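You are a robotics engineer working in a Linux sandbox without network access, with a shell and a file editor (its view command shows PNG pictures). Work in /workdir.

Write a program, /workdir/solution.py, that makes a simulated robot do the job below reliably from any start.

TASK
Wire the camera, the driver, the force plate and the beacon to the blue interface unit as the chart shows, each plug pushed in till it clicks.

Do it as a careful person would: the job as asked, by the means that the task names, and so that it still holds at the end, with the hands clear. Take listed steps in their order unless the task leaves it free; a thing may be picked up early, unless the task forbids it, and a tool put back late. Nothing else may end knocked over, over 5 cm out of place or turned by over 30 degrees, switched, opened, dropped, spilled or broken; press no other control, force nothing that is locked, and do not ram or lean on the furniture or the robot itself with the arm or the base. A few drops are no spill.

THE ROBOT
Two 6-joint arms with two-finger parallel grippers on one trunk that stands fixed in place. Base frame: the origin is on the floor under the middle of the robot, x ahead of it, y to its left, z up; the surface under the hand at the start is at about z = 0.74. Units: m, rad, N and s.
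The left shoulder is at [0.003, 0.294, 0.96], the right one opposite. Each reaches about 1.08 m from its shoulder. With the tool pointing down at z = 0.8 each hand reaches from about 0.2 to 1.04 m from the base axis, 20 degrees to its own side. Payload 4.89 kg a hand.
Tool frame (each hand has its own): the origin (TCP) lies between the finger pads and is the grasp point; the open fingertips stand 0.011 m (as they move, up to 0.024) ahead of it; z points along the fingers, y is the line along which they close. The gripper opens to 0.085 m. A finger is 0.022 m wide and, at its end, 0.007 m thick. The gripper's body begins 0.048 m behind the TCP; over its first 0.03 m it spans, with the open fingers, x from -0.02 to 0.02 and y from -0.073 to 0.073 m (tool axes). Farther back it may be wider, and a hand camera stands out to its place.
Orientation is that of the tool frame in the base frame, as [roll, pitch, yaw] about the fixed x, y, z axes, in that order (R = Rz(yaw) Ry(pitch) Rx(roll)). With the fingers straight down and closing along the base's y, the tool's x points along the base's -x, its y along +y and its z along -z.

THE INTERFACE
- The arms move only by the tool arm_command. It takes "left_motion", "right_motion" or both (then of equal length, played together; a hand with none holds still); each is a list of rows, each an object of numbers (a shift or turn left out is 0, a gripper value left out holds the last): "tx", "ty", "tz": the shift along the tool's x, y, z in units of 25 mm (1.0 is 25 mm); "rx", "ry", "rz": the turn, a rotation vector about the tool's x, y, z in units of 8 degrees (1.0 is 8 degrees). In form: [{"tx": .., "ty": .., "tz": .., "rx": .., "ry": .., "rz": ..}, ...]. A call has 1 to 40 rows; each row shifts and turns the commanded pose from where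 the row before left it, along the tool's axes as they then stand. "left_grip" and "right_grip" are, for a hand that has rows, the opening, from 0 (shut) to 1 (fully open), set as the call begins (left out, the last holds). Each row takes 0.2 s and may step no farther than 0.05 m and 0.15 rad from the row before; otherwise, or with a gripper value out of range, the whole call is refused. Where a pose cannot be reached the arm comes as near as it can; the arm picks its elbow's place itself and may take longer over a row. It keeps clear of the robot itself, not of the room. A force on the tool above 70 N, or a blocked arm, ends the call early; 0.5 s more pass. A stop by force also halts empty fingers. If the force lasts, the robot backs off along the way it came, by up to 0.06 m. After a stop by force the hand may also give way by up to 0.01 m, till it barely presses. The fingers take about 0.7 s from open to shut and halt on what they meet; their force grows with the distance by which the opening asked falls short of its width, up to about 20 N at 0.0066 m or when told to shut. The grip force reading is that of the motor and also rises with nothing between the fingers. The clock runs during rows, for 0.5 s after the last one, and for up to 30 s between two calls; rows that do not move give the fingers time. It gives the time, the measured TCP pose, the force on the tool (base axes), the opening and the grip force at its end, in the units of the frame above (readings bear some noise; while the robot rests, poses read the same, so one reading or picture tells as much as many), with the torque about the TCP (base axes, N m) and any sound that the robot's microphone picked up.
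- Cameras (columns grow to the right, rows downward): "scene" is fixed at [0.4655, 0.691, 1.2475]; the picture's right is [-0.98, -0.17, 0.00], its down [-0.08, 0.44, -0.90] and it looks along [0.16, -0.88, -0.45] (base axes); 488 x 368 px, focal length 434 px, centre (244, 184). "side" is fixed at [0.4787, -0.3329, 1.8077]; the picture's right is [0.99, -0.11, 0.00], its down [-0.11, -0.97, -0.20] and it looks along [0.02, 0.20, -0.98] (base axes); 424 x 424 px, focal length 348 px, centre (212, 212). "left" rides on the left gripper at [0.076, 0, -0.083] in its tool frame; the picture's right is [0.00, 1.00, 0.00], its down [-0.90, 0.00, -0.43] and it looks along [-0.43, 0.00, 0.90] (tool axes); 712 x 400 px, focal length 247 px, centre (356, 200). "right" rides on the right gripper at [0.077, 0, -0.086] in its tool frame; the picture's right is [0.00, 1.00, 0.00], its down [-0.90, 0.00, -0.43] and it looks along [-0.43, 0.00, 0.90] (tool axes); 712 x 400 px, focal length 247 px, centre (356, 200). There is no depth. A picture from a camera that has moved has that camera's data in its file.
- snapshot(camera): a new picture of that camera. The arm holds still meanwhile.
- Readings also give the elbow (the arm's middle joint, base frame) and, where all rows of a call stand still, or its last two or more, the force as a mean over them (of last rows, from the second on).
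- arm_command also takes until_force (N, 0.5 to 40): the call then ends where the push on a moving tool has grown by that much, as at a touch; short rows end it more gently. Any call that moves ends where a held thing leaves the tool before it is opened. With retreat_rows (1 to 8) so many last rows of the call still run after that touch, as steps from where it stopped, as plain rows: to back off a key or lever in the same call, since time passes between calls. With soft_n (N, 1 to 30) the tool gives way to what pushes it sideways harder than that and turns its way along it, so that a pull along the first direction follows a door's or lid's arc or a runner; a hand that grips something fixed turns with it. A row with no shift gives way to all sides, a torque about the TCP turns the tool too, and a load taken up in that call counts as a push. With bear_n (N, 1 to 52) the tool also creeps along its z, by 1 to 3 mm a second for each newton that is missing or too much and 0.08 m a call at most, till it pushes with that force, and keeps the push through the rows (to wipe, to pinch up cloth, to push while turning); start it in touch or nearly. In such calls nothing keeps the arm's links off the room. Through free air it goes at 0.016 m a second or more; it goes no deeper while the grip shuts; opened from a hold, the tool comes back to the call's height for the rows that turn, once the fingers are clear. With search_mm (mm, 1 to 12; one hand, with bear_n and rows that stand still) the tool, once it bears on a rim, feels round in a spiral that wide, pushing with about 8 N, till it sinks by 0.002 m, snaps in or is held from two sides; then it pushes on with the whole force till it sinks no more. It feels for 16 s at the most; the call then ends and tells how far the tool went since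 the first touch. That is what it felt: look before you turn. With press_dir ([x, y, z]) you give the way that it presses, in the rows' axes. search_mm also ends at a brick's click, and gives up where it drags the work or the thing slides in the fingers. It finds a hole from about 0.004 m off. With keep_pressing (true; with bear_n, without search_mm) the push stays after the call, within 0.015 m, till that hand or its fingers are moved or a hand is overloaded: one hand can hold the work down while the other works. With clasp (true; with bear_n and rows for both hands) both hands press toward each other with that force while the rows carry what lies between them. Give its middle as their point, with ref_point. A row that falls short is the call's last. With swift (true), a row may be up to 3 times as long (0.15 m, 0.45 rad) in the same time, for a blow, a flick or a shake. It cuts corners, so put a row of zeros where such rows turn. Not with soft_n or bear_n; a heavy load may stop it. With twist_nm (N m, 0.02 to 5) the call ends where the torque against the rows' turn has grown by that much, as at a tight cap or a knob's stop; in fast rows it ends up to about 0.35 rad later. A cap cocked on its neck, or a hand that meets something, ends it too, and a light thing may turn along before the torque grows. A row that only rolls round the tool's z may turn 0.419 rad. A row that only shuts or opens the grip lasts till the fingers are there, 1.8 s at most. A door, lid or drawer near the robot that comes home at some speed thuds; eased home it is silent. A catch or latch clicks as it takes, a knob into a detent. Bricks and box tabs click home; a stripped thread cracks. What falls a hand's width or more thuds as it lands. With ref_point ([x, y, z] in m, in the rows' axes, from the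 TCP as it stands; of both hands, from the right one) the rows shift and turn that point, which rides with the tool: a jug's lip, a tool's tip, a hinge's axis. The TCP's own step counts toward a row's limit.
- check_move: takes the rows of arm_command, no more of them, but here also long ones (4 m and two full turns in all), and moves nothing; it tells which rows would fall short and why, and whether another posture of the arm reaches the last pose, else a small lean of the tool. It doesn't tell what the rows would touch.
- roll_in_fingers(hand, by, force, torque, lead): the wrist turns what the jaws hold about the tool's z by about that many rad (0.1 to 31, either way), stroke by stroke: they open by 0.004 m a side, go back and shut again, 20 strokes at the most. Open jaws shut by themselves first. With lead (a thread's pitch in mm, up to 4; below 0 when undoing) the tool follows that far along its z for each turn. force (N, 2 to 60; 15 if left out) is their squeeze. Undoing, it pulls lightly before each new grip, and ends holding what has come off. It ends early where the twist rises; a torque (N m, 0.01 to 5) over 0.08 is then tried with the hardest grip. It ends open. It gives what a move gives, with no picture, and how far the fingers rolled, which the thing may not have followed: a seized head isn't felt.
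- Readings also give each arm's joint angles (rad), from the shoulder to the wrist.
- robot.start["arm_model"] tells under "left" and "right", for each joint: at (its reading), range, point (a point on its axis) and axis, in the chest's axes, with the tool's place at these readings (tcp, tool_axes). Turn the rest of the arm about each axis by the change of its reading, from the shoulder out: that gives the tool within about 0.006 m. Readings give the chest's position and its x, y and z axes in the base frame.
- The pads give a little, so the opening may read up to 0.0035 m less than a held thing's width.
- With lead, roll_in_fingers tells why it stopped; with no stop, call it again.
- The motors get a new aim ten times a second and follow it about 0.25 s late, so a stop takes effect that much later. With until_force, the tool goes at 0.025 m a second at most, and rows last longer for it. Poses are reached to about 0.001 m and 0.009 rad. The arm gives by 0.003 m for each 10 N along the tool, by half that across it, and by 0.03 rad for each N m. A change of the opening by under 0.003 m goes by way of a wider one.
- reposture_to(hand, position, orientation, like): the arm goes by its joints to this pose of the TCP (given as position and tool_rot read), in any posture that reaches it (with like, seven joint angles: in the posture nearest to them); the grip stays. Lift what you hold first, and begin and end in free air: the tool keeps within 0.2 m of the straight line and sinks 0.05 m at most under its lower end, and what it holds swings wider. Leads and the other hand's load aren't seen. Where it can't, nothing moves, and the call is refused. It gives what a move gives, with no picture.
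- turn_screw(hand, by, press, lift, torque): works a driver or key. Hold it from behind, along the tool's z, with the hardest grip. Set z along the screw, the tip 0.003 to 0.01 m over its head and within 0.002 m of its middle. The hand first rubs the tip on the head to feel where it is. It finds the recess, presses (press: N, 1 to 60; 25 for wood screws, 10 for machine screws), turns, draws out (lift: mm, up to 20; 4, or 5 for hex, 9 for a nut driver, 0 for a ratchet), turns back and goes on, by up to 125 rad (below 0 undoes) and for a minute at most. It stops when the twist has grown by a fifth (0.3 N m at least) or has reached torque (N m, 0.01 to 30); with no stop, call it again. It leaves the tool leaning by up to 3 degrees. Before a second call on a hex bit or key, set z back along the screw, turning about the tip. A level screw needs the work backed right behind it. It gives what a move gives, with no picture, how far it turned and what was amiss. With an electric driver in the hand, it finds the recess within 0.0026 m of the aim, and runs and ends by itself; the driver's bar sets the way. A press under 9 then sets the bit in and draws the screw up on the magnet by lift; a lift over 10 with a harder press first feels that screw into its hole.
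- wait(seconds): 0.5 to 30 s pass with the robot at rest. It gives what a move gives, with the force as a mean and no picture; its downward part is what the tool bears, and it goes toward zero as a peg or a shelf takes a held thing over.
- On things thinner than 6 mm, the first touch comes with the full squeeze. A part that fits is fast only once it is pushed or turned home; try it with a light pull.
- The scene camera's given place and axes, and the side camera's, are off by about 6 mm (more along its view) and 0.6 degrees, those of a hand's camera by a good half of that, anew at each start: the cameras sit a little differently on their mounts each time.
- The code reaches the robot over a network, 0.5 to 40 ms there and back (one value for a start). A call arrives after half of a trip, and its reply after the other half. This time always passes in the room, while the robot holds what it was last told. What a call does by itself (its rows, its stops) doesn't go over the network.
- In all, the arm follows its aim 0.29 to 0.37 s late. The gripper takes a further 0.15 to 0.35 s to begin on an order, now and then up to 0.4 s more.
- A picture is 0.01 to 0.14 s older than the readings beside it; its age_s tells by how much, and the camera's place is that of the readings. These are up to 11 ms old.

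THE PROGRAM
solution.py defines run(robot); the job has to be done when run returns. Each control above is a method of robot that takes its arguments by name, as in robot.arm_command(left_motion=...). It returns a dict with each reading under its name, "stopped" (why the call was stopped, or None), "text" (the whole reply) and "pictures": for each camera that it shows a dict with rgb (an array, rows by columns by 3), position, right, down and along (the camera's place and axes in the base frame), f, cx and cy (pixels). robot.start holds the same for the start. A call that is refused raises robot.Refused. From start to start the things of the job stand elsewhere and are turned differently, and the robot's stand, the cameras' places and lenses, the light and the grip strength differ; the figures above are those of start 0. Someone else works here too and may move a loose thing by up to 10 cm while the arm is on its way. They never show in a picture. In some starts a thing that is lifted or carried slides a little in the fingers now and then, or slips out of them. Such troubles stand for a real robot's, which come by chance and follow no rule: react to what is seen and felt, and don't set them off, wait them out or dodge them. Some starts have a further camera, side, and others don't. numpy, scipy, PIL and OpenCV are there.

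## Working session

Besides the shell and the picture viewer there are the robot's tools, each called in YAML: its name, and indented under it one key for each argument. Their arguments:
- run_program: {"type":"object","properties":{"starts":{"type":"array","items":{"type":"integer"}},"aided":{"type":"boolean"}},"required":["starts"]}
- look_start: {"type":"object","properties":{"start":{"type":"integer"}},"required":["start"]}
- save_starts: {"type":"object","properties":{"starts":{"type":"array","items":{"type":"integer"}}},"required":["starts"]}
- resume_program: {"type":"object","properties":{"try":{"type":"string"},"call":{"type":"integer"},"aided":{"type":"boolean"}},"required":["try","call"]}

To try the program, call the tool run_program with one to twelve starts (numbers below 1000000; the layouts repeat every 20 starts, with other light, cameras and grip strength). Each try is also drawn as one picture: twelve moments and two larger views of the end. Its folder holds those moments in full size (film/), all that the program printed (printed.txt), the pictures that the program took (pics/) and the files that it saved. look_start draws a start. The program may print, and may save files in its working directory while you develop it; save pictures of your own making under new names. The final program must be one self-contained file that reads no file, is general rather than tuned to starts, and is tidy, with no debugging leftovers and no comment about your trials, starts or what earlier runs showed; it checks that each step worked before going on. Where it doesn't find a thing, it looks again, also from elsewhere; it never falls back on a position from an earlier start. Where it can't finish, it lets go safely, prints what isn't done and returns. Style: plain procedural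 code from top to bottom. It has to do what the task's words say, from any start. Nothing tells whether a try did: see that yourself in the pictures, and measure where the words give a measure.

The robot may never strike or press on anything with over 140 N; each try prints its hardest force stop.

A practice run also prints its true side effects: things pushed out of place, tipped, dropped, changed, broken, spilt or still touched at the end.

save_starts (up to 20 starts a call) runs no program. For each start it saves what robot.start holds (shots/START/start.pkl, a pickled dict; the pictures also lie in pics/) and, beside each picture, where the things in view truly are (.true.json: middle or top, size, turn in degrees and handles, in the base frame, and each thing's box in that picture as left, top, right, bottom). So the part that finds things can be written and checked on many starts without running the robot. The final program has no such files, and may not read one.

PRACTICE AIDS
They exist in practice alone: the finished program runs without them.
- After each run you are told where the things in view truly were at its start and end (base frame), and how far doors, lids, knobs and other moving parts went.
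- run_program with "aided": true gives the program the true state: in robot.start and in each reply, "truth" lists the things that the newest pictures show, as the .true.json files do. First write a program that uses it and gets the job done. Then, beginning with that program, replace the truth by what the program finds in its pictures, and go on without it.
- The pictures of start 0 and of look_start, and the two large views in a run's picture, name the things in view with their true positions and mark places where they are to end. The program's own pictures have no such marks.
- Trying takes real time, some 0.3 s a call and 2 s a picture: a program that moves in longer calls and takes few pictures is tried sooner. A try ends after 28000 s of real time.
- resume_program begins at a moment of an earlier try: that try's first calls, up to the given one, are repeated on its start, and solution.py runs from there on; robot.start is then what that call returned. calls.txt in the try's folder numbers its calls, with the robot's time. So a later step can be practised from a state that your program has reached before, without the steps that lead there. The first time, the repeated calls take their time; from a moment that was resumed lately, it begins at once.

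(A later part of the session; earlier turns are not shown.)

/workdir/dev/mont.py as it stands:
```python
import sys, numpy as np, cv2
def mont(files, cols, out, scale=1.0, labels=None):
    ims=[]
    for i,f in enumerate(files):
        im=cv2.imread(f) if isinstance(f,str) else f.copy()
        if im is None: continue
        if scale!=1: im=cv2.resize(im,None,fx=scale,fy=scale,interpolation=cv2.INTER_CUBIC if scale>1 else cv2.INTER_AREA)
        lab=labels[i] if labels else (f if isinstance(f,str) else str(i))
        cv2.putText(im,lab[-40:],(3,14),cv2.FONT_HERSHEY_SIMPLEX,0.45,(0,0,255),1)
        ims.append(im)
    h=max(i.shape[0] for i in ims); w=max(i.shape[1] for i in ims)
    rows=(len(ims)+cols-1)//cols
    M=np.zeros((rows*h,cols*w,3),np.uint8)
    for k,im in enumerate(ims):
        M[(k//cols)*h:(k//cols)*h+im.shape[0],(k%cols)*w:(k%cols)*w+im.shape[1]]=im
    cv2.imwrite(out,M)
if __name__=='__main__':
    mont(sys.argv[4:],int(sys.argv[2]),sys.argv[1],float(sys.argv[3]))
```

View /workdir/v/a.png

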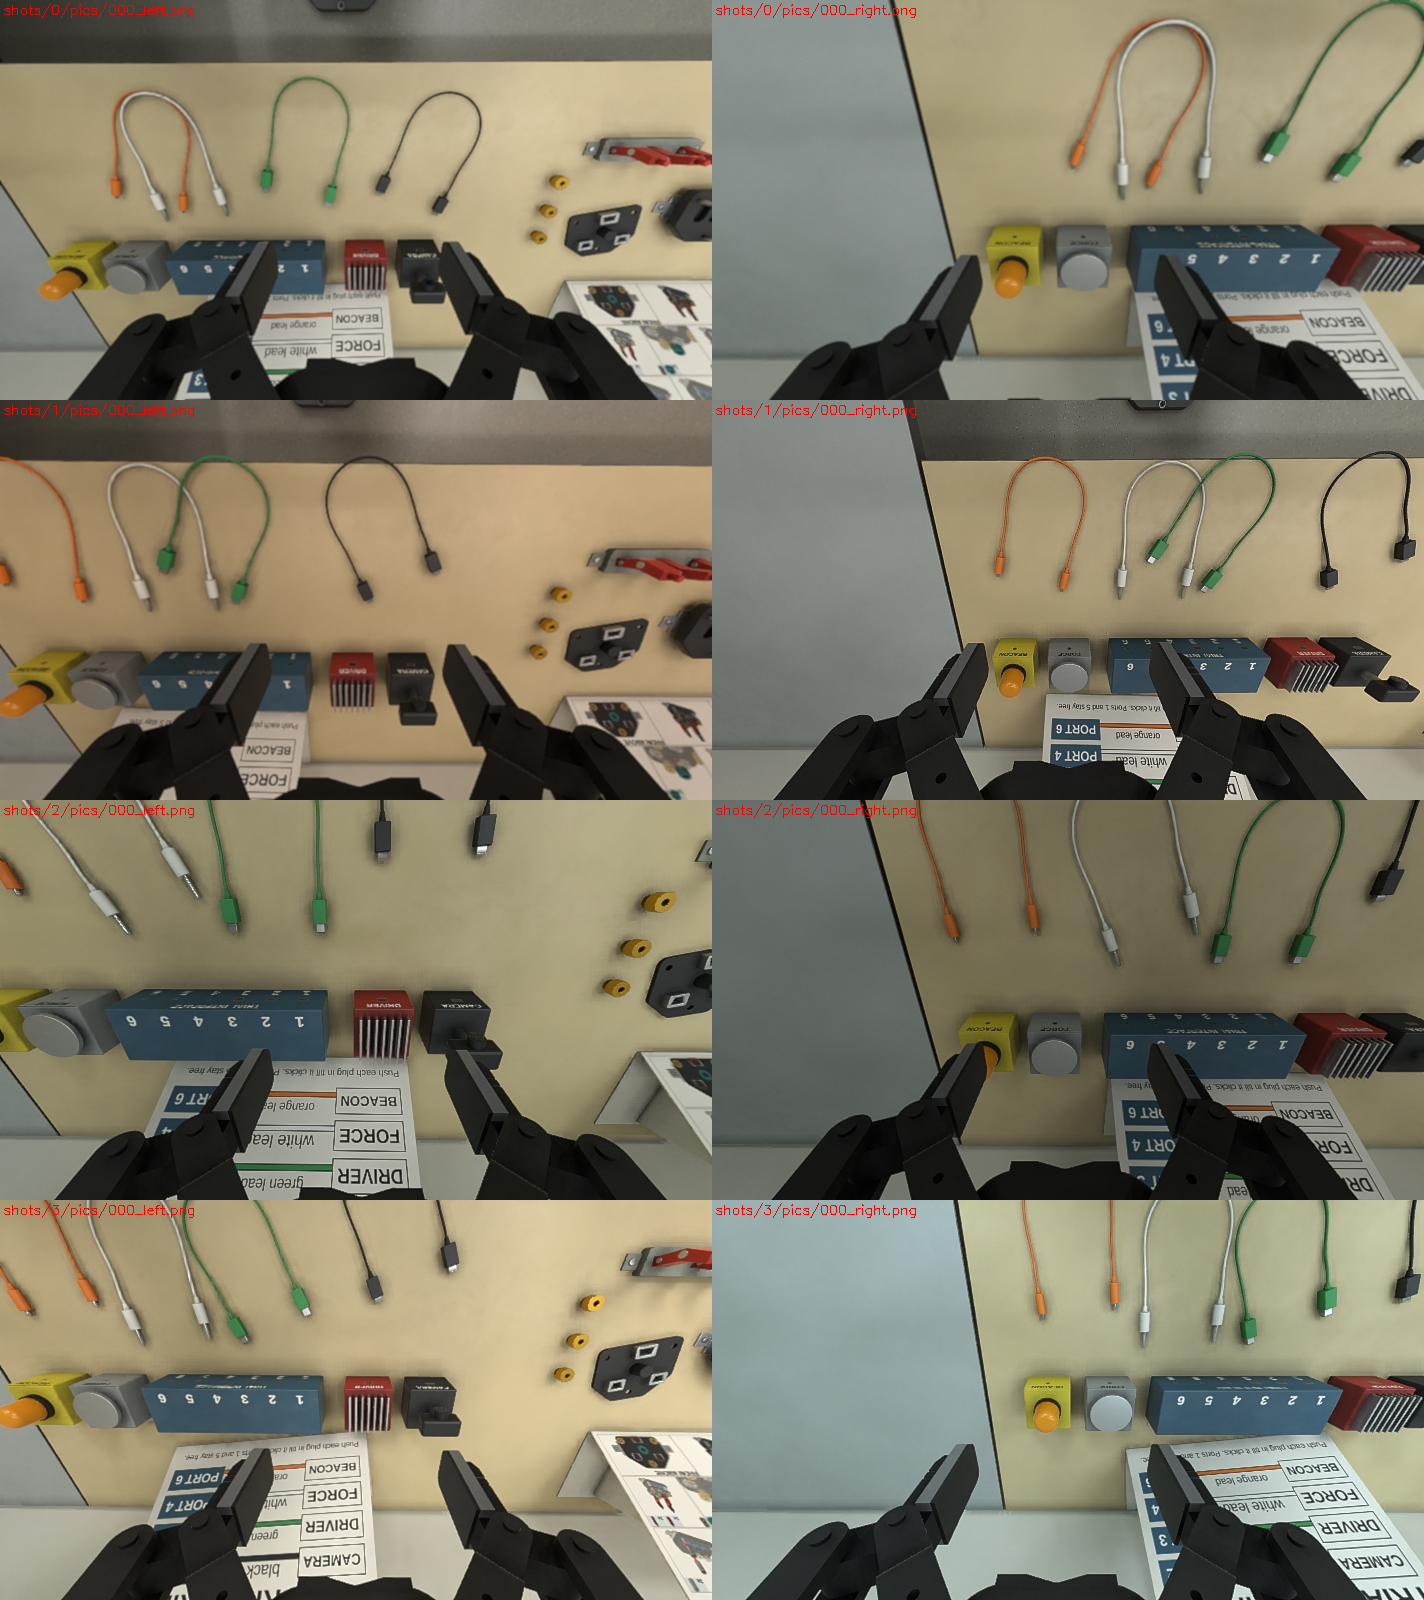

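View /workdir/v/b.png

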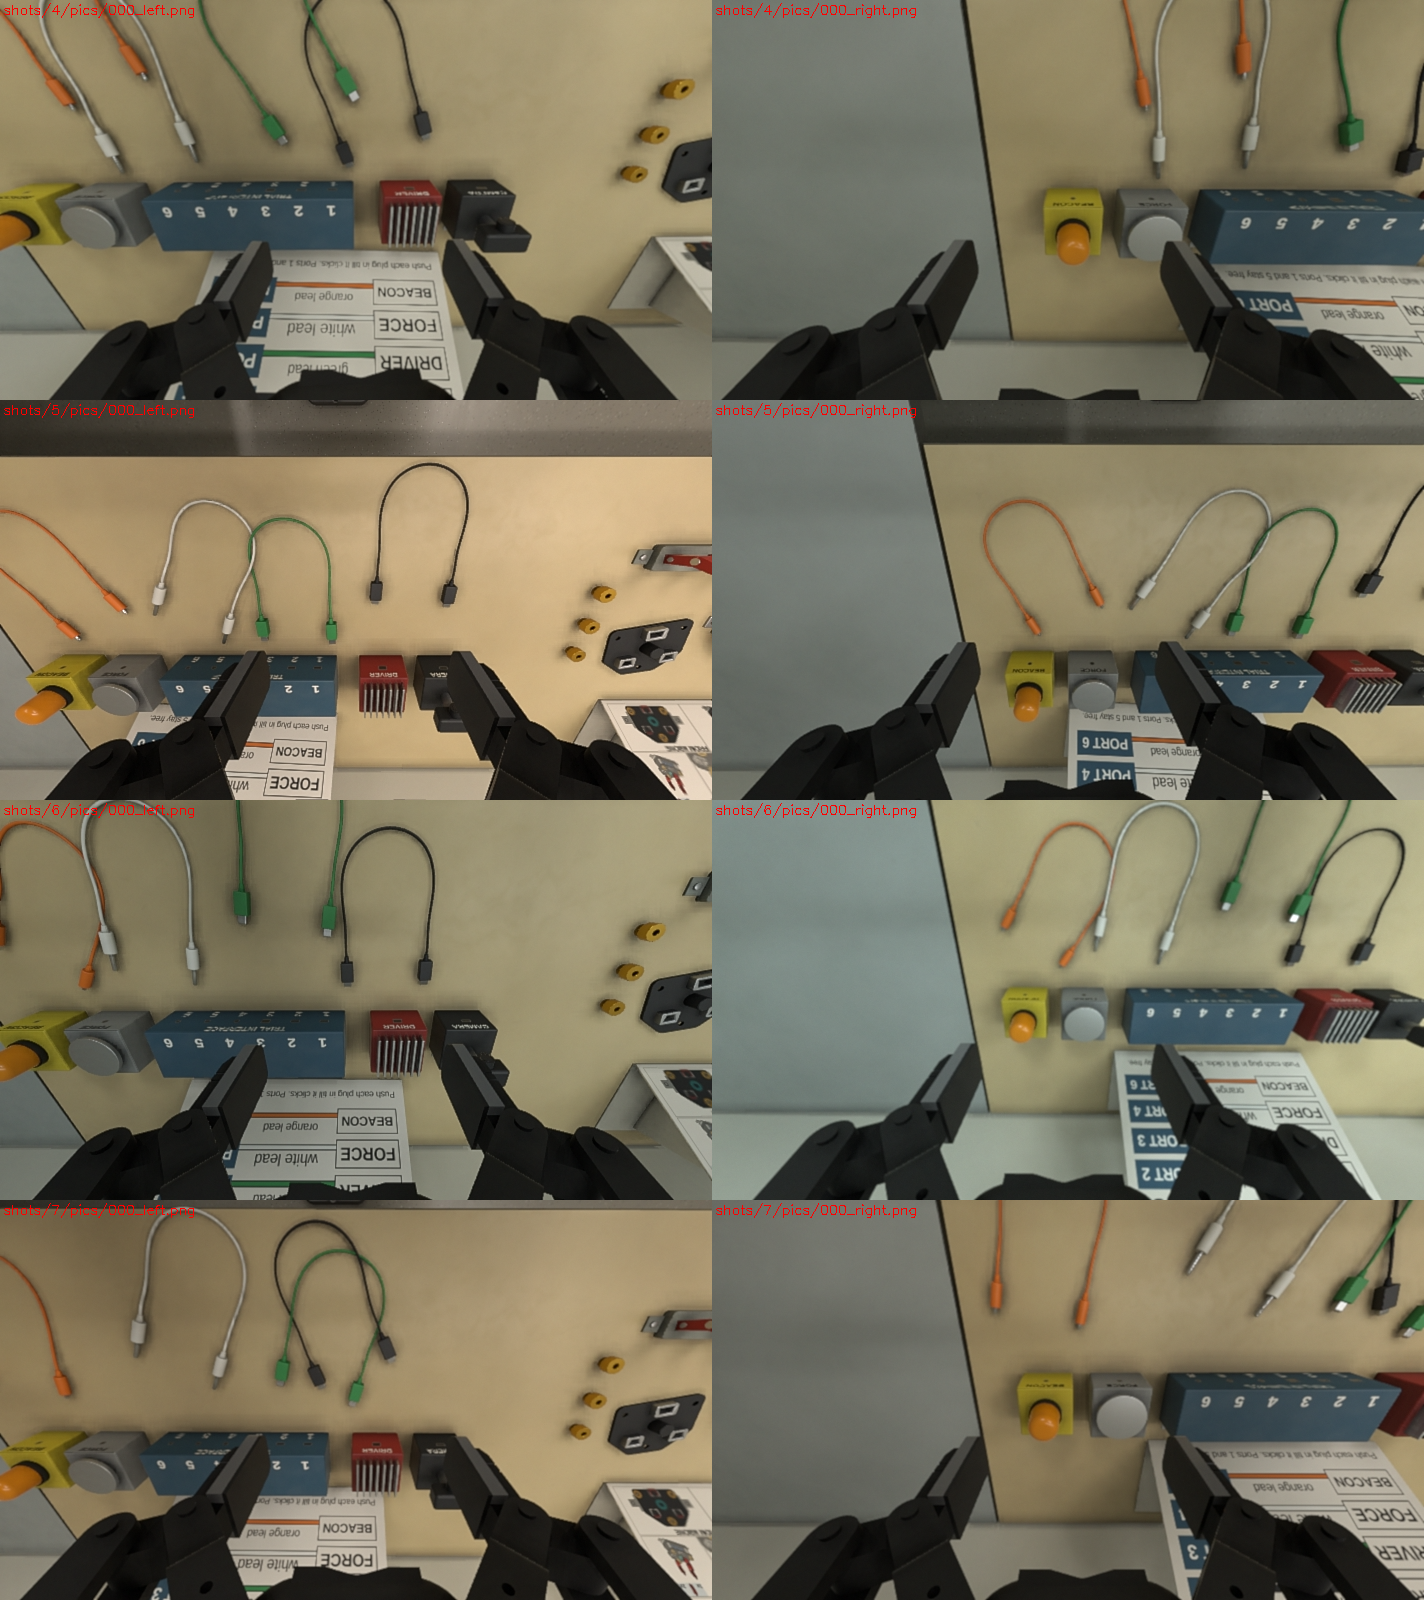

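View /workdir/v/c.png

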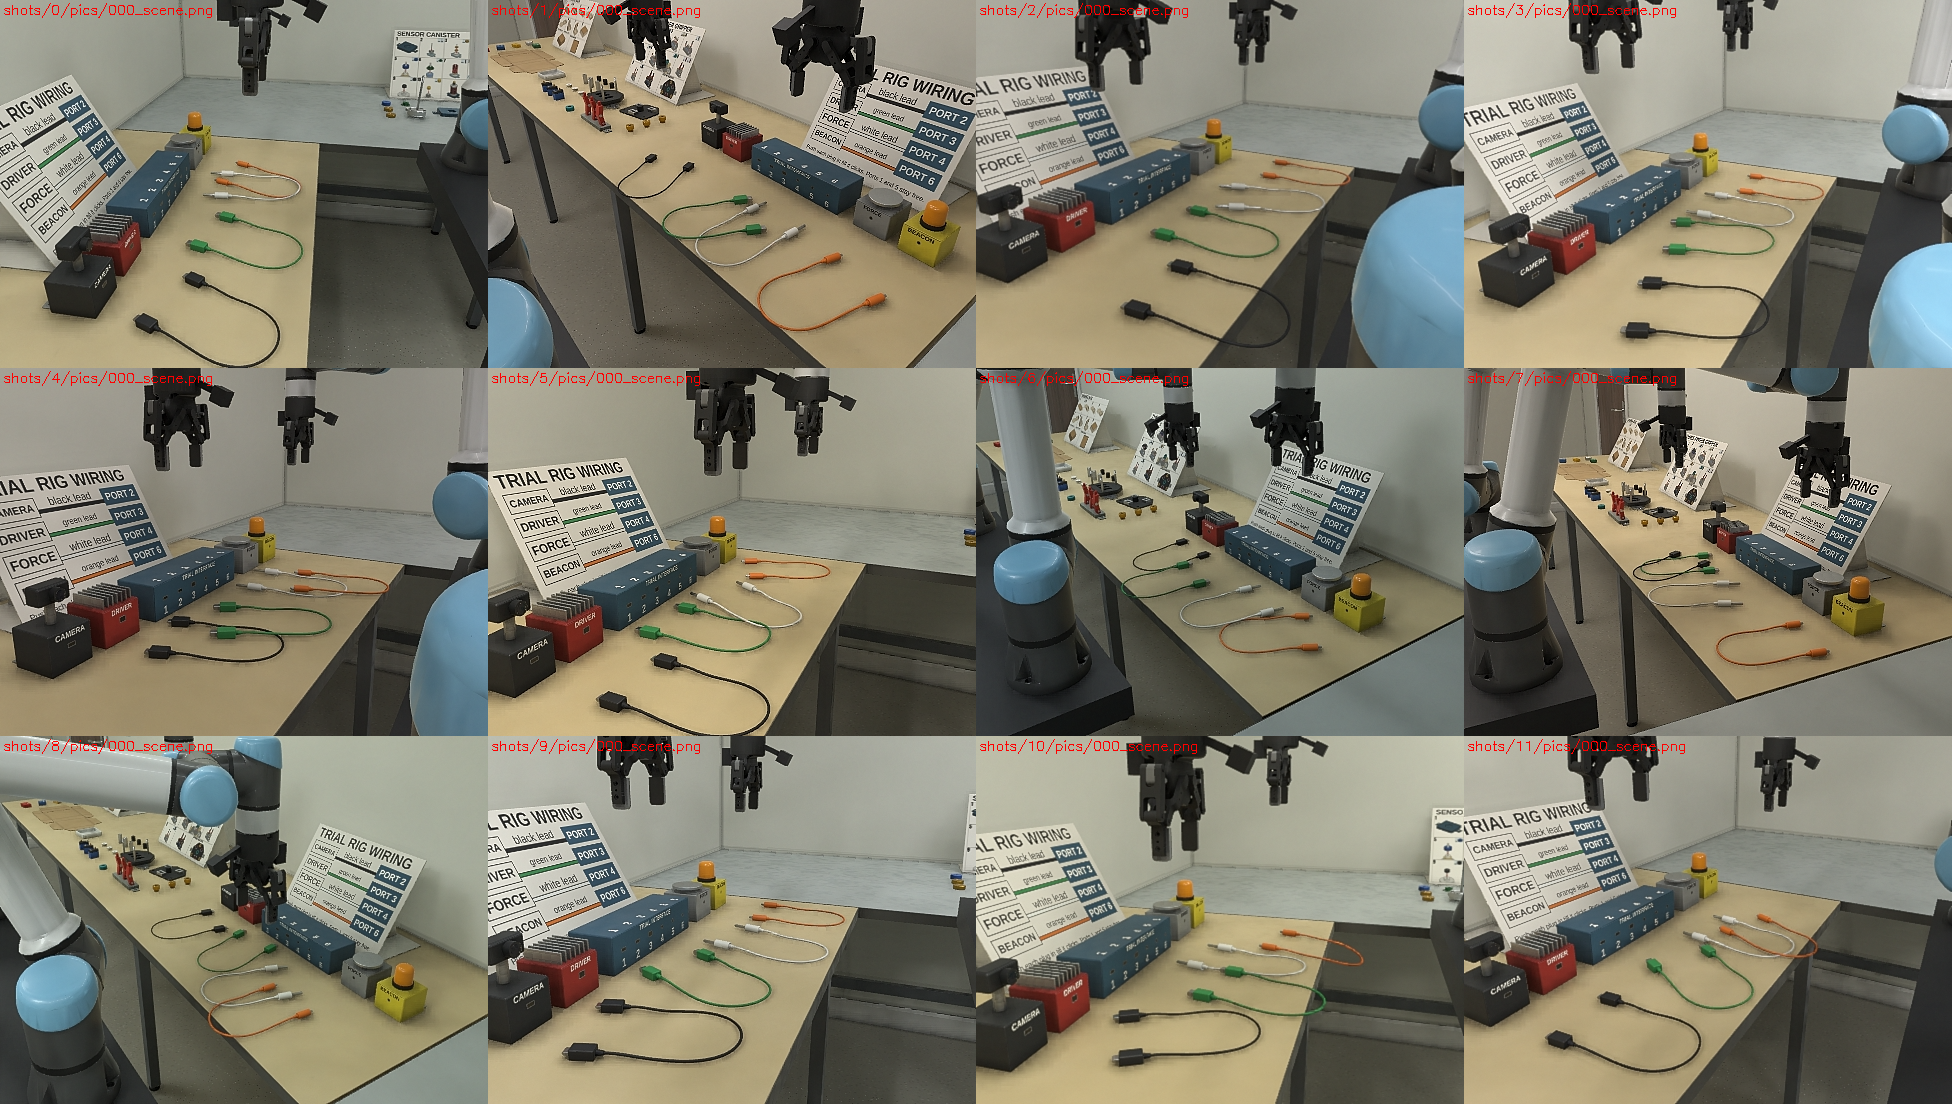

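View /workdir/v/d.png

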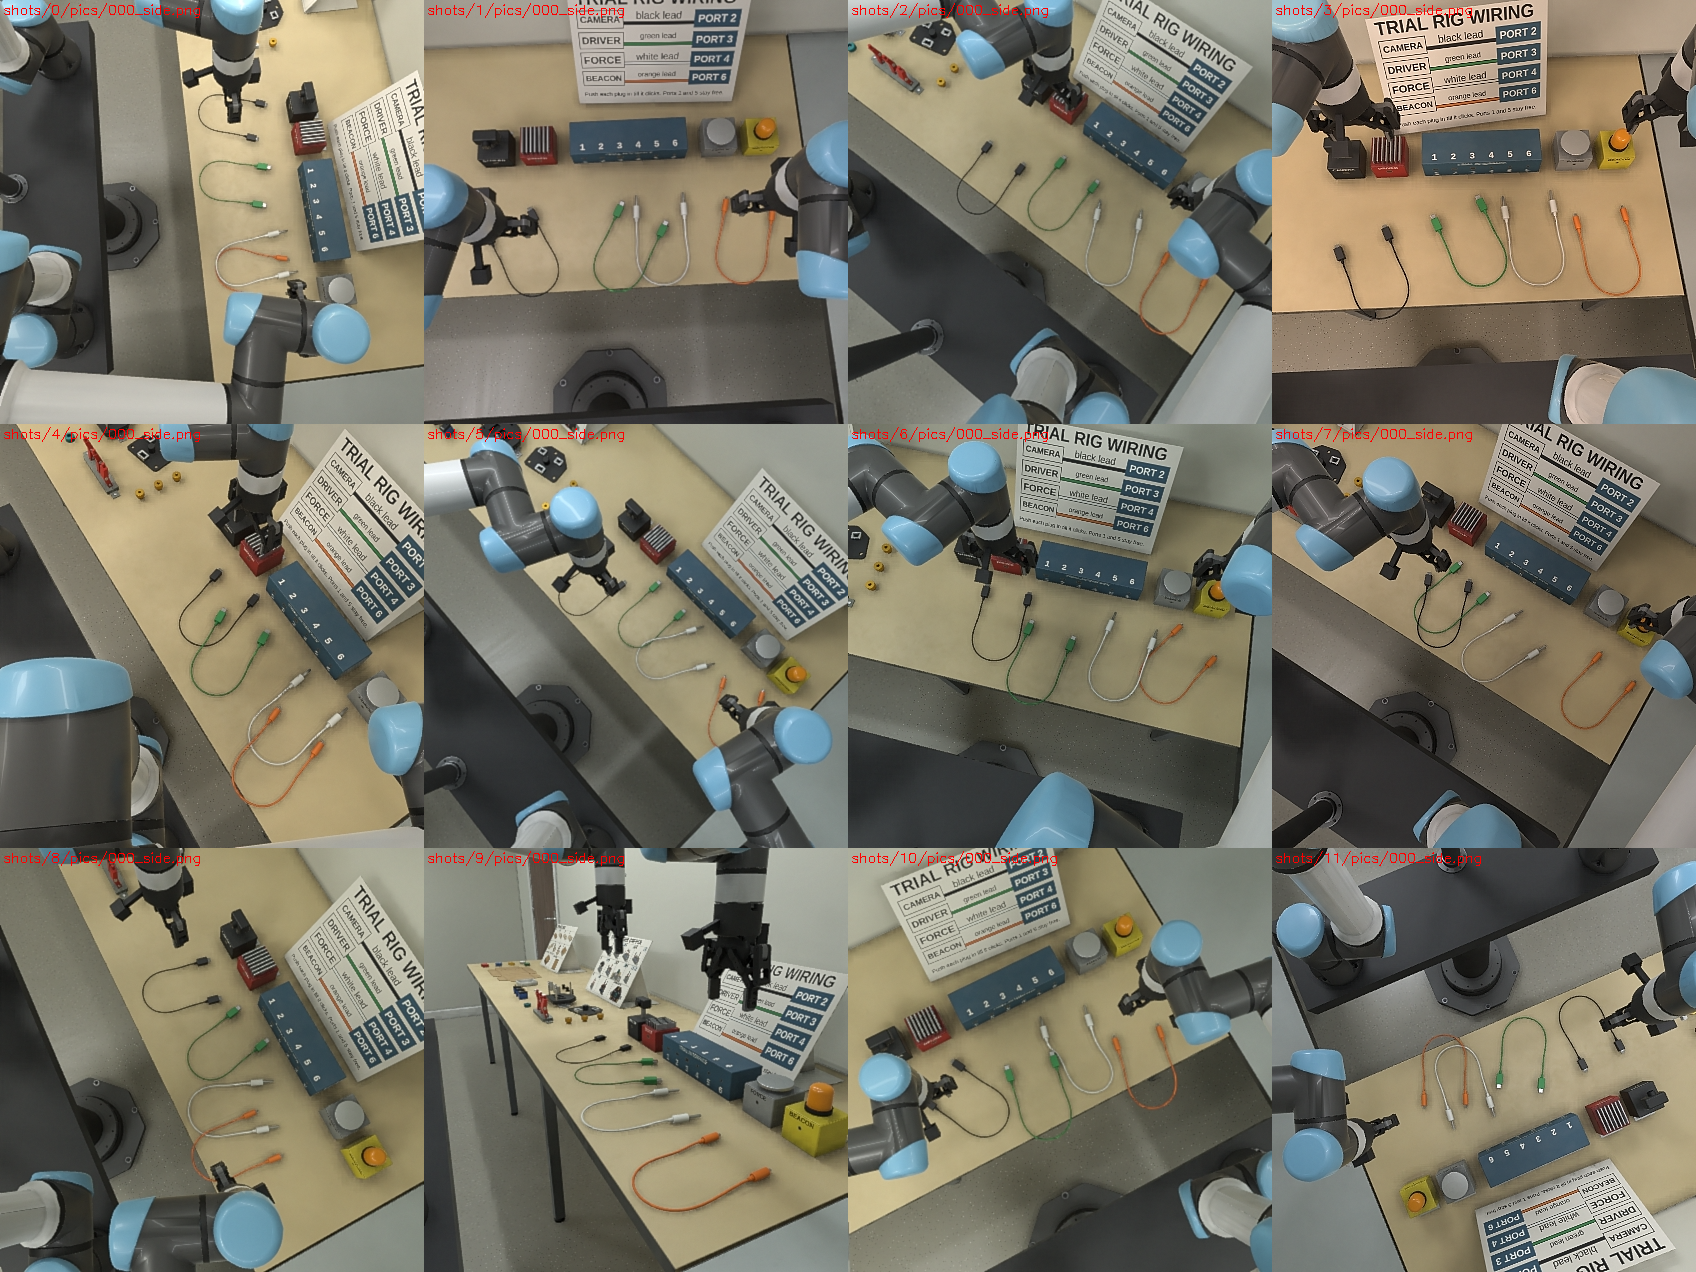

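```bash
cd /workdir; python3 dev/mont.py v/d.png 4 1 shots/{12..19}/pics/000_side.png; python3 - <<'E'
import json,pickle,numpy as np
for s in range(20):
    d=pickle.load(open(f'shots/{s}/start.pkl','rb'))
    T={}
    for c in ['left','right','scene','side']:
        for t in json.load(open(f'shots/{s}/pics/000_{c}.true.json'))['things']:
            if 'plug' in t['name']: T[(t['name'],tuple(t['centre']))]=t
            elif 'lead' not in t['name']: print(t)
    p=d['pictures']
    print(s,d['left_position'],d['right_position'],d['chest position'],p['left']['f'],p['right']['f'],p['left']['rgb'].shape,(p['left']['position']-d['left_position']).round(4),p['left']['along'], (p['right']['position']-d['right_position']).round(4),p['right']['along'])
    print('   ',' | '.join(f"{k[0][0]} {t['centre'][0]:.3f} {t['centre'][1]:.3f} {t['centre'][2]:.3f} {t['yaw']+90:.0f} {t.get('tilt')}" for k,t in sorted(T.items())))
E
```

```text
0 [0.5584, 0.0477, 1.0952] [0.6405, -0.4299, 1.0306] [0.0, -0.0002, 0.96] 246.9 246.9 (400, 712, 3) [-0.0754  0.0001  0.0831] [ 4.298e-01 -4.000e-04 -9.029e-01] [-0.0757 -0.0011  0.0867] [ 4.300e-01 -1.000e-04 -9.028e-01]
    b 0.651 0.099 0.747 -21 90 | b 0.696 0.215 0.747 -21 90 | g 0.641 -0.123 0.748 -15 90 | g 0.673 -0.003 0.748 -15 90 | o 0.655 -0.415 0.747 -20 90 | o 0.688 -0.295 0.747 -16 90 | w 0.685 -0.219 0.748 6 90 | w 0.696 -0.343 0.748 6 90
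1 [0.5475, 0.1203, 1.0616] [0.5614, -0.3553, 1.0969] [0.0001, 0.0001, 0.9599] 246.9 246.9 (400, 712, 3) [-0.0767  0.0001  0.0861] [ 4.307e-01 -3.000e-04 -9.025e-01] [-0.0758 -0.0008  0.0864] [ 0.4306  0.     -0.9026]
    b 0.591 0.249 0.747 26 90 | b 0.644 0.137 0.747 26 90 | g 0.590 -0.195 0.748 -29 90 | g 0.647 -0.085 0.748 -28 90 | o 0.616 -0.484 0.747 -14 90 | o 0.646 -0.364 0.747 -14 90 | w 0.650 -0.131 0.748 -2 90 | w 0.652 -0.255 0.748 -1 90
{'name': 'wiring chart', 'centre': [0.861, -0.041, 0.873], 'size': [0.42, 0.193, 0.265], 'yaw': -90.0, 'tilt': 0, 'foot_top_z': [0.74, 1.005], 'box': [144, 257, 421, 400]}
{'name': 'wiring chart', 'centre': [0.861, -0.041, 0.873], 'size': [0.42, 0.193, 0.265], 'yaw': -90.0, 'tilt': 0, 'foot_top_z': [0.74, 1.005], 'box': [391, 272, 683, 400]}
{'name': 'wiring chart', 'centre': [0.861, -0.041, 0.873], 'size': [0.42, 0.193, 0.265], 'yaw': -90.0, 'tilt': 0, 'foot_top_z': [0.74, 1.005], 'box': [0, 66, 160, 229]}
{'name': 'wiring chart', 'centre': [0.861, -0.041, 0.873], 'size': [0.42, 0.193, 0.265], 'yaw': -90.0, 'tilt': 0, 'foot_top_z': [0.74, 1.005], 'box': [224, 0, 405, 153]}
2 [0.555, 0.0783, 1.0255] [0.5065, -0.333, 1.036] [-0.0001, 0.0001, 0.96] 246.9 246.9 (400, 712, 3) [-0.0768  0.      0.0858] [ 4.301e-01 -4.000e-04 -9.027e-01] [-0.0773 -0.0016  0.0865] [ 4.302e-01 -2.000e-04 -9.028e-01]
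    b 0.417 0.232 0.747 3 90 | b 0.424 0.108 0.747 3 90 | g 0.513 -0.099 0.748 0 90 | g 0.513 0.025 0.748 0 90 | o 0.468 -0.385 0.747 6 90 | o 0.482 -0.508 0.747 6 90 | w 0.463 -0.152 0.748 24 90 | w 0.512 -0.266 0.748 24 90
3 [0.5524, 0.0943, 1.1032] [0.548, -0.4304, 1.104] [-0.0002, -0.0, 0.96] 246.9 246.9 (400, 712, 3) [-0.0769  0.0001  0.0857] [ 4.289e-01 -9.000e-04 -9.034e-01] [-0.0764  0.0012  0.0865] [ 4.288e-01 -6.000e-04 -9.034e-01]
    b 0.430 0.237 0.747 22 90 | b 0.477 0.122 0.747 22 90 | g 0.497 0.000 0.748 22 90 | g 0.545 -0.115 0.748 22 90 | o 0.486 -0.352 0.747 7 90 | o 0.502 -0.475 0.747 7 90 | w 0.530 -0.173 0.748 5 90 | w 0.541 -0.296 0.748 5 90
{'name': 'wiring chart', 'centre': [0.867, -0.075, 0.873], 'size': [0.42, 0.193, 0.265], 'yaw': -92.0, 'tilt': 0, 'foot_top_z': [0.74, 1.005], 'box': [164, 250, 464, 400]}
{'name': 'wiring chart', 'centre': [0.867, -0.075, 0.873], 'size': [0.42, 0.193, 0.265], 'yaw': -92.0, 'tilt': 0, 'foot_top_z': [0.74, 1.005], 'box': [466, 264, 712, 400]}
{'name': 'wiring chart', 'centre': [0.867, -0.075, 0.873], 'size': [0.42, 0.193, 0.265], 'yaw': -92.0, 'tilt': 0, 'foot_top_z': [0.74, 1.005], 'box': [0, 97, 173, 266]}
{'name': 'wiring chart', 'centre': [0.867, -0.075, 0.873], 'size': [0.42, 0.193, 0.265], 'yaw': -92.0, 'tilt': 0, 'foot_top_z': [0.74, 1.005], 'box': [277, 5, 424, 218]}
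4 [0.5606, -0.0169, 1.0382] [0.5555, -0.5203, 1.0135] [0.0001, -0.0001, 0.96] 246.9 246.9 (400, 712, 3) [-0.0771  0.      0.0859] [ 0.4297 -0.0011 -0.903 ] [-0.0761 -0.0011  0.0866] [ 4.302e-01 -8.000e-04 -9.027e-01]
    b 0.541 0.083 0.747 20 90 | b 0.583 -0.033 0.747 20 90 | g 0.486 -0.028 0.748 30 90 | g 0.546 -0.136 0.748 29 90 | o 0.457 -0.310 0.747 20 90 | o 0.495 -0.426 0.747 18 90 | w 0.562 -0.270 0.748 8 90 | w 0.579 -0.393 0.748 8 90
5 [0.5562, 0.0687, 1.0498] [0.5677, -0.3994, 1.042] [-0.0001, -0.0, 0.9599] 246.9 246.9 (400, 712, 3) [-0.0768  0.0003  0.0859] [ 4.307e-01  1.000e-04 -9.025e-01] [-0.0756  0.0005  0.0868] [ 4.307e-01  1.000e-04 -9.025e-01]
    b 0.644 0.101 0.747 -3 90 | b 0.650 0.225 0.747 -3 90 | g 0.718 -0.102 0.748 -1 90 | g 0.724 0.023 0.748 1 90 | o 0.666 -0.350 0.747 27 90 | o 0.722 -0.460 0.747 27 90 | w 0.660 -0.273 0.748 -29 90 | w 0.719 -0.167 0.748 -24 90
{'name': 'wiring chart', 'centre': [0.933, -0.17, 0.873], 'size': [0.42, 0.193, 0.265], 'yaw': -90.0, 'tilt': 0, 'foot_top_z': [0.74, 1.005], 'box': [154, 278, 412, 400]}
{'name': 'wiring chart', 'centre': [0.933, -0.17, 0.873], 'size': [0.42, 0.193, 0.265], 'yaw': -90.0, 'tilt': 0, 'foot_top_z': [0.74, 1.005], 'box': [395, 250, 669, 400]}
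{'name': 'wiring chart', 'centre': [0.933, -0.17, 0.873], 'size': [0.42, 0.193, 0.265], 'yaw': -90.0, 'tilt': 0, 'foot_top_z': [0.74, 1.005], 'box': [271, 77, 409, 207]}
{'name': 'wiring chart', 'centre': [0.933, -0.17, 0.873], 'size': [0.42, 0.193, 0.265], 'yaw': -90.0, 'tilt': 0, 'foot_top_z': [0.74, 1.005], 'box': [166, 0, 336, 131]}
6 [0.5581, -0.0517, 1.0399] [0.5691, -0.4837, 1.1135] [0.0001, 0.0001, 0.96] 246.9 246.9 (400, 712, 3) [-0.0768  0.0001  0.086 ] [ 0.4299 -0.0012 -0.9029] [-0.0751  0.      0.0869] [ 0.4301 -0.0013 -0.9027]
    b 0.606 0.059 0.747 1 90 | b 0.610 -0.065 0.747 2 90 | g 0.509 -0.213 0.748 -9 90 | g 0.528 -0.090 0.748 -9 90 | o 0.550 -0.590 0.747 -32 90 | o 0.619 -0.487 0.747 -34 90 | w 0.572 -0.429 0.748 -10 90 | w 0.597 -0.308 0.748 -11 90
7 [0.5545, 0.0813, 1.0437] [0.6693, -0.4283, 1.04] [-0.0001, 0.0001, 0.9601] 246.9 246.9 (400, 712, 3) [-0.0767 -0.0001  0.0858] [ 0.4293  0.     -0.9032] [-0.0778 -0.0009  0.0866] [ 4.292e-01  2.000e-04 -9.032e-01]
    b 0.573 0.127 0.747 25 90 | b 0.618 0.015 0.747 20 90 | g 0.611 -0.040 0.748 -16 89 | g 0.649 0.080 0.748 -16 90 | o 0.615 -0.533 0.747 -11 90 | o 0.638 -0.411 0.747 -11 90 | w 0.558 -0.255 0.748 -26 90 | w 0.612 -0.143 0.748 -26 90
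8 [0.5508, 0.1042, 1.0921] [0.4245, -0.4274, 1.0502] [0.0, 0.0001, 0.96] 246.9 246.9 (400, 712, 3) [-0.0768  0.0001  0.086 ] [ 4.304e-01  3.000e-04 -9.026e-01] [-0.0759 -0.0003  0.0864] [ 4.309e-01  8.000e-04 -9.024e-01]
    b 0.625 0.046 0.747 -12 90 | b 0.650 0.167 0.747 -12 90 | g 0.657 -0.013 0.748 12 90 | g 0.682 -0.135 0.748 12 90 | o 0.564 -0.287 0.747 -4 90 | o 0.567 -0.417 0.747 -6 90 | w 0.585 -0.341 0.748 -17 90 | w 0.631 -0.224 0.748 -21 90
9 [0.6188, 0.1104, 1.0438] [0.6316, -0.3661, 1.0062] [0.0002, 0.0, 0.9601] 246.9 246.9 (400, 712, 3) [-0.0771  0.      0.0857] [ 0.4302 -0.0018 -0.9027] [-0.078   0.0011  0.0867] [ 0.4302 -0.0012 -0.9028]
    b 0.630 0.254 0.747 16 90 | b 0.665 0.135 0.747 16 90 | g 0.623 -0.106 0.748 -24 90 | g 0.674 0.007 0.748 -24 90 | o 0.600 -0.380 0.747 4 90 | o 0.609 -0.503 0.747 4 90 | w 0.599 -0.295 0.748 -11 90 | w 0.623 -0.174 0.748 -11 90
{'name': 'thumb nut', 'centre': [0.597, 0.48, 0.751], 'size': [0.026, 0.026, 0.022], 'yaw': -90.0, 'tilt': 0, 'foot_top_z': [0.74, 0.762], 'box': [553, 169, 578, 187]}
{'name': 'thumb nut', 'centre': [0.659, 0.48, 0.751], 'size': [0.026, 0.026, 0.022], 'yaw': -90.0, 'tilt': 0, 'foot_top_z': [0.74, 0.762], 'box': [540, 204, 563, 222]}
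{'name': 'thumb nut', 'centre': [0.597, 0.48, 0.751], 'size': [0.026, 0.026, 0.022], 'yaw': -90.0, 'tilt': 0, 'foot_top_z': [0.74, 0.762]}
{'name': 'thumb nut', 'centre': [0.659, 0.48, 0.751], 'size': [0.026, 0.026, 0.022], 'yaw': -90.0, 'tilt': 0, 'foot_top_z': [0.74, 0.762]}
{'name': 'thumb nut', 'centre': [0.597, 0.48, 0.751], 'size': [0.026, 0.026, 0.022], 'yaw': -90.0, 'tilt': 0, 'foot_top_z': [0.74, 0.762]}
{'name': 'thumb nut', 'centre': [0.659, 0.48, 0.751], 'size': [0.026, 0.026, 0.022], 'yaw': -90.0, 'tilt': 0, 'foot_top_z': [0.74, 0.762]}
{'name': 'thumb nut', 'centre': [0.597, 0.48, 0.751], 'size': [0.026, 0.026, 0.022], 'yaw': -90.0, 'tilt': 0, 'foot_top_z': [0.74, 0.762]}
{'name': 'thumb nut', 'centre': [0.659, 0.48, 0.751], 'size': [0.026, 0.026, 0.022], 'yaw': -90.0, 'tilt': 0, 'foot_top_z': [0.74, 0.762]}
10 [0.5375, 0.1588, 1.0225] [0.5077, -0.347, 1.0641] [-0.0, 0.0002, 0.9601] 246.9 246.9 (400, 712, 3) [-0.0768  0.      0.086 ] [ 0.4332  0.0011 -0.9014] [-0.0762  0.0007  0.0865] [ 0.4331  0.0012 -0.9013]
    b 0.596 0.196 0.747 28 90 | b 0.655 0.087 0.747 28 90 | g 0.550 -0.142 0.748 -10 90 | g 0.571 -0.020 0.748 -10 90 | o 0.489 -0.429 0.747 -12 90 | o 0.514 -0.309 0.747 -12 90 | w 0.615 -0.277 0.748 -12 90 | w 0.641 -0.157 0.748 -12 90
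11 [0.5396, 0.1517, 1.0909] [0.5469, -0.4444, 1.0081] [0.0001, 0.0001, 0.9599] 246.9 246.9 (400, 712, 3) [-0.0768 -0.0001  0.0858] [ 4.304e-01  7.000e-04 -9.026e-01] [-0.078   0.0004  0.0867] [ 4.307e-01  7.000e-04 -9.025e-01]
    b 0.607 0.241 0.747 4 90 | b 0.615 0.117 0.747 4 90 | g 0.560 -0.127 0.748 -29 90 | g 0.620 -0.019 0.748 -29 90 | o 0.527 -0.354 0.747 -22 90 | o 0.572 -0.241 0.747 -20 90 | w 0.607 -0.303 0.748 -6 90 | w 0.619 -0.180 0.748 -6 90
12 [0.5576, 0.0578, 1.0891] [0.4951, -0.3263, 1.0182] [-0.0001, 0.0, 0.9601] 246.9 246.9 (400, 712, 3) [-0.0766 -0.0002  0.0858] [ 4.299e-01  7.000e-04 -9.028e-01] [-0.0763 -0.0017  0.0865] [ 0.4301  0.001  -0.9028]
    b 0.567 0.248 0.747 22 90 | b 0.613 0.132 0.747 22 90 | g 0.580 0.017 0.748 14 90 | g 0.610 -0.104 0.748 14 90 | o 0.645 -0.427 0.747 21 90 | o 0.689 -0.543 0.747 21 90 | w 0.562 -0.041 0.748 15 90 | w 0.593 -0.160 0.748 15 90
13 [0.5492, 0.1124, 1.0644] [0.6299, -0.4299, 1.1064] [0.0, 0.0, 0.9602] 246.9 246.9 (400, 712, 3) [-0.0769 -0.0001  0.086 ] [ 4.311e-01  3.000e-04 -9.024e-01] [-0.076   0.0012  0.0864] [ 4.309e-01  7.000e-04 -9.024e-01]
    b 0.524 0.102 0.747 -31 90 | b 0.589 0.208 0.747 -32 90 | g 0.586 -0.059 0.748 -26 90 | g 0.641 0.052 0.748 -27 90 | o 0.550 -0.362 0.747 24 90 | o 0.600 -0.476 0.747 24 90 | w 0.584 -0.264 0.748 -20 90 | w 0.627 -0.148 0.748 -20 90
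14 [0.5494, 0.1114, 1.0442] [0.5508, -0.4537, 1.044] [-0.0, 0.0002, 0.96] 246.9 246.9 (400, 712, 3) [-0.0766 -0.0002  0.0858] [ 4.315e-01  2.000e-04 -9.022e-01] [-0.0773 -0.0016  0.0867] [ 4.317e-01  6.000e-04 -9.020e-01]
    b 0.577 0.258 0.747 18 90 | b 0.615 0.140 0.747 18 90 | g 0.610 0.070 0.748 7 90 | g 0.625 -0.053 0.748 7 90 | o 0.640 -0.399 0.747 19 90 | o 0.681 -0.515 0.747 19 90 | w 0.594 -0.146 0.748 14 90 | w 0.623 -0.267 0.748 14 90
{'name': 'wiring chart', 'centre': [0.971, -0.163, 0.873], 'size': [0.42, 0.193, 0.265], 'yaw': -95.0, 'tilt': 0, 'foot_top_z': [0.74, 1.005], 'box': [27, 262, 341, 400]}
{'name': 'wiring chart', 'centre': [0.971, -0.163, 0.873], 'size': [0.42, 0.193, 0.265], 'yaw': -95.0, 'tilt': 0, 'foot_top_z': [0.74, 1.005], 'box': [388, 256, 686, 400]}
{'name': 'wiring chart', 'centre': [0.971, -0.163, 0.873], 'size': [0.42, 0.193, 0.265], 'yaw': -95.0, 'tilt': 0, 'foot_top_z': [0.74, 1.005], 'box': [54, 70, 218, 197]}
{'name': 'wiring chart', 'centre': [0.971, -0.163, 0.873], 'size': [0.42, 0.193, 0.265], 'yaw': -95.0, 'tilt': 0, 'foot_top_z': [0.74, 1.005], 'box': [163, 7, 335, 133]}
15 [0.6413, 0.0846, 1.0153] [0.6414, -0.4516, 1.0415] [0.0, 0.0002, 0.9599] 246.9 246.9 (400, 712, 3) [-0.0771 -0.0004  0.086 ] [ 4.299e-01 -1.000e-04 -9.028e-01] [-0.0771  0.0013  0.0867] [ 4.307e-01  2.000e-04 -9.025e-01]
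    b 0.654 0.196 0.747 -21 90 | b 0.700 0.311 0.747 -21 90 | g 0.573 -0.036 0.748 -32 90 | g 0.638 0.069 0.748 -32 90 | o 0.572 -0.339 0.747 31 90 | o 0.635 -0.446 0.747 31 90 | w 0.667 -0.361 0.748 -3 90 | w 0.674 -0.238 0.748 -3 90
{'name': 'thumb nut', 'centre': [0.597, 0.48, 0.751], 'size': [0.026, 0.026, 0.022], 'yaw': -90.0, 'tilt': 0, 'foot_top_z': [0.74, 0.762], 'box': [596, 170, 627, 190]}
{'name': 'thumb nut', 'centre': [0.597, 0.48, 0.751], 'size': [0.026, 0.026, 0.022], 'yaw': -90.0, 'tilt': 0, 'foot_top_z': [0.74, 0.762]}
{'name': 'thumb nut', 'centre': [0.597, 0.48, 0.751], 'size': [0.026, 0.026, 0.022], 'yaw': -90.0, 'tilt': 0, 'foot_top_z': [0.74, 0.762]}
{'name': 'thumb nut', 'centre': [0.597, 0.48, 0.751], 'size': [0.026, 0.026, 0.022], 'yaw': -90.0, 'tilt': 0, 'foot_top_z': [0.74, 0.762], 'box': [117, 65, 125, 72]}
16 [0.5477, 0.1199, 1.0069] [0.637, -0.4737, 1.0263] [0.0, 0.0001, 0.9601] 246.9 246.9 (400, 712, 3) [-0.0768 -0.0002  0.0861] [ 0.4319  0.0011 -0.902 ] [-0.0781 -0.0008  0.0867] [ 0.4324  0.0014 -0.9017]
    b 0.659 0.091 0.747 -5 90 | b 0.669 0.214 0.747 -5 90 | g 0.609 0.006 0.748 32 90 | g 0.675 -0.099 0.748 32 90 | o 0.531 -0.323 0.747 20 90 | o 0.574 -0.438 0.747 20 90 | w 0.584 -0.107 0.748 13 90 | w 0.612 -0.227 0.748 13 90
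{'name': 'wiring chart', 'centre': [0.878, -0.115, 0.873], 'size': [0.42, 0.193, 0.265], 'yaw': -85.0, 'tilt': 0, 'foot_top_z': [0.74, 1.005], 'box': [91, 252, 361, 400]}
{'name': 'wiring chart', 'centre': [0.878, -0.115, 0.873], 'size': [0.42, 0.193, 0.265], 'yaw': -85.0, 'tilt': 0, 'foot_top_z': [0.74, 1.005], 'box': [433, 263, 712, 400]}
{'name': 'wiring chart', 'centre': [0.878, -0.115, 0.873], 'size': [0.42, 0.193, 0.265], 'yaw': -85.0, 'tilt': 0, 'foot_top_z': [0.74, 1.005], 'box': [0, 64, 137, 238]}
{'name': 'wiring chart', 'centre': [0.878, -0.115, 0.873], 'size': [0.42, 0.193, 0.265], 'yaw': -85.0, 'tilt': 0, 'foot_top_z': [0.74, 1.005], 'box': [247, 0, 424, 158]}
17 [0.5527, 0.0932, 1.036] [0.5537, -0.4896, 1.0239] [0.0001, 0.0, 0.9602] 246.9 246.9 (400, 712, 3) [-0.077   0.      0.0858] [ 4.288e-01 -6.000e-04 -9.034e-01] [-0.0755  0.001   0.0866] [ 4.296e-01 -6.000e-04 -9.030e-01]
    b 0.542 0.181 0.747 -20 90 | b 0.586 0.297 0.747 -21 90 | g 0.488 0.047 0.748 28 90 | g 0.547 -0.062 0.748 29 90 | o 0.497 -0.495 0.747 -38 90 | o 0.572 -0.397 0.747 -38 90 | w 0.495 -0.127 0.748 -1 90 | w 0.500 -0.253 0.748 4 90
18 [0.5546, 0.0802, 1.0435] [0.5612, -0.4201, 1.0344] [-0.0, -0.0001, 0.9599] 246.9 246.9 (400, 712, 3) [-0.0764  0.      0.0859] [ 0.43   -0.001  -0.9028] [-0.0779 -0.0013  0.0867] [ 0.4302 -0.001  -0.9027]
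    b 0.681 0.139 0.747 5 90 | b 0.692 0.016 0.747 5 90 | g 0.615 0.026 0.748 19 89 | g 0.654 -0.092 0.748 18 90 | o 0.628 -0.503 0.747 -11 90 | o 0.653 -0.382 0.747 -11 90 | w 0.578 -0.286 0.748 -26 90 | w 0.627 -0.177 0.748 -18 90
{'name': 'wiring chart', 'centre': [0.935, -0.092, 0.873], 'size': [0.42, 0.193, 0.265], 'yaw': -92.0, 'tilt': 0, 'foot_top_z': [0.74, 1.005], 'box': [8, 241, 346, 400]}
{'name': 'thumb nut', 'centre': [0.671, 0.48, 0.751], 'size': [0.026, 0.026, 0.022], 'yaw': -90.0, 'tilt': 0, 'foot_top_z': [0.74, 0.762], 'box': [575, 142, 604, 161]}
{'name': 'thumb nut', 'centre': [0.609, 0.48, 0.751], 'size': [0.026, 0.026, 0.022], 'yaw': -90.0, 'tilt': 0, 'foot_top_z': [0.74, 0.762], 'box': [592, 96, 624, 117]}
{'name': 'wiring chart', 'centre': [0.935, -0.092, 0.873], 'size': [0.42, 0.193, 0.265], 'yaw': -92.0, 'tilt': 0, 'foot_top_z': [0.74, 1.005], 'box': [398, 246, 678, 400]}
{'name': 'thumb nut', 'centre': [0.671, 0.48, 0.751], 'size': [0.026, 0.026, 0.022], 'yaw': -90.0, 'tilt': 0, 'foot_top_z': [0.74, 0.762]}
{'name': 'thumb nut', 'centre': [0.609, 0.48, 0.751], 'size': [0.026, 0.026, 0.022], 'yaw': -90.0, 'tilt': 0, 'foot_top_z': [0.74, 0.762]}
{'name': 'wiring chart', 'centre': [0.935, -0.092, 0.873], 'size': [0.42, 0.193, 0.265], 'yaw': -92.0, 'tilt': 0, 'foot_top_z': [0.74, 1.005], 'box': [266, 102, 450, 239]}
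{'name': 'thumb nut', 'centre': [0.671, 0.48, 0.751], 'size': [0.026, 0.026, 0.022], 'yaw': -90.0, 'tilt': 0, 'foot_top_z': [0.74, 0.762], 'box': [129, 187, 138, 195]}
{'name': 'thumb nut', 'centre': [0.609, 0.48, 0.751], 'size': [0.026, 0.026, 0.022], 'yaw': -90.0, 'tilt': 0, 'foot_top_z': [0.74, 0.762], 'box': [109, 190, 119, 199]}
{'name': 'wiring chart', 'centre': [0.935, -0.092, 0.873], 'size': [0.42, 0.193, 0.265], 'yaw': -92.0, 'tilt': 0, 'foot_top_z': [0.74, 1.005], 'box': [288, 19, 424, 211]}
{'name': 'thumb nut', 'centre': [0.671, 0.48, 0.751], 'size': [0.026, 0.026, 0.022], 'yaw': -90.0, 'tilt': 0, 'foot_top_z': [0.74, 0.762]}
{'name': 'thumb nut', 'centre': [0.609, 0.48, 0.751], 'size': [0.026, 0.026, 0.022], 'yaw': -90.0, 'tilt': 0, 'foot_top_z': [0.74, 0.762], 'box': [165, 32, 173, 42]}
19 [0.6578, 0.1397, 1.0288] [0.5843, -0.4124, 1.102] [-0.0002, -0.0, 0.96] 246.9 246.9 (400, 712, 3) [-0.0769  0.0001  0.086 ] [ 4.311e-01  8.000e-04 -9.023e-01] [-0.0756 -0.0013  0.0859] [ 0.4307  0.0011 -0.9025]
    b 0.538 0.124 0.747 4 90 | b 0.541 0.229 0.747 5 90 | g 0.546 -0.063 0.748 -17 90 | g 0.584 0.054 0.748 -12 90 | o 0.602 -0.330 0.747 14 90 | o 0.631 -0.451 0.747 14 90 | w 0.539 -0.141 0.748 18 90 | w 0.578 -0.259 0.748 18 90
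```

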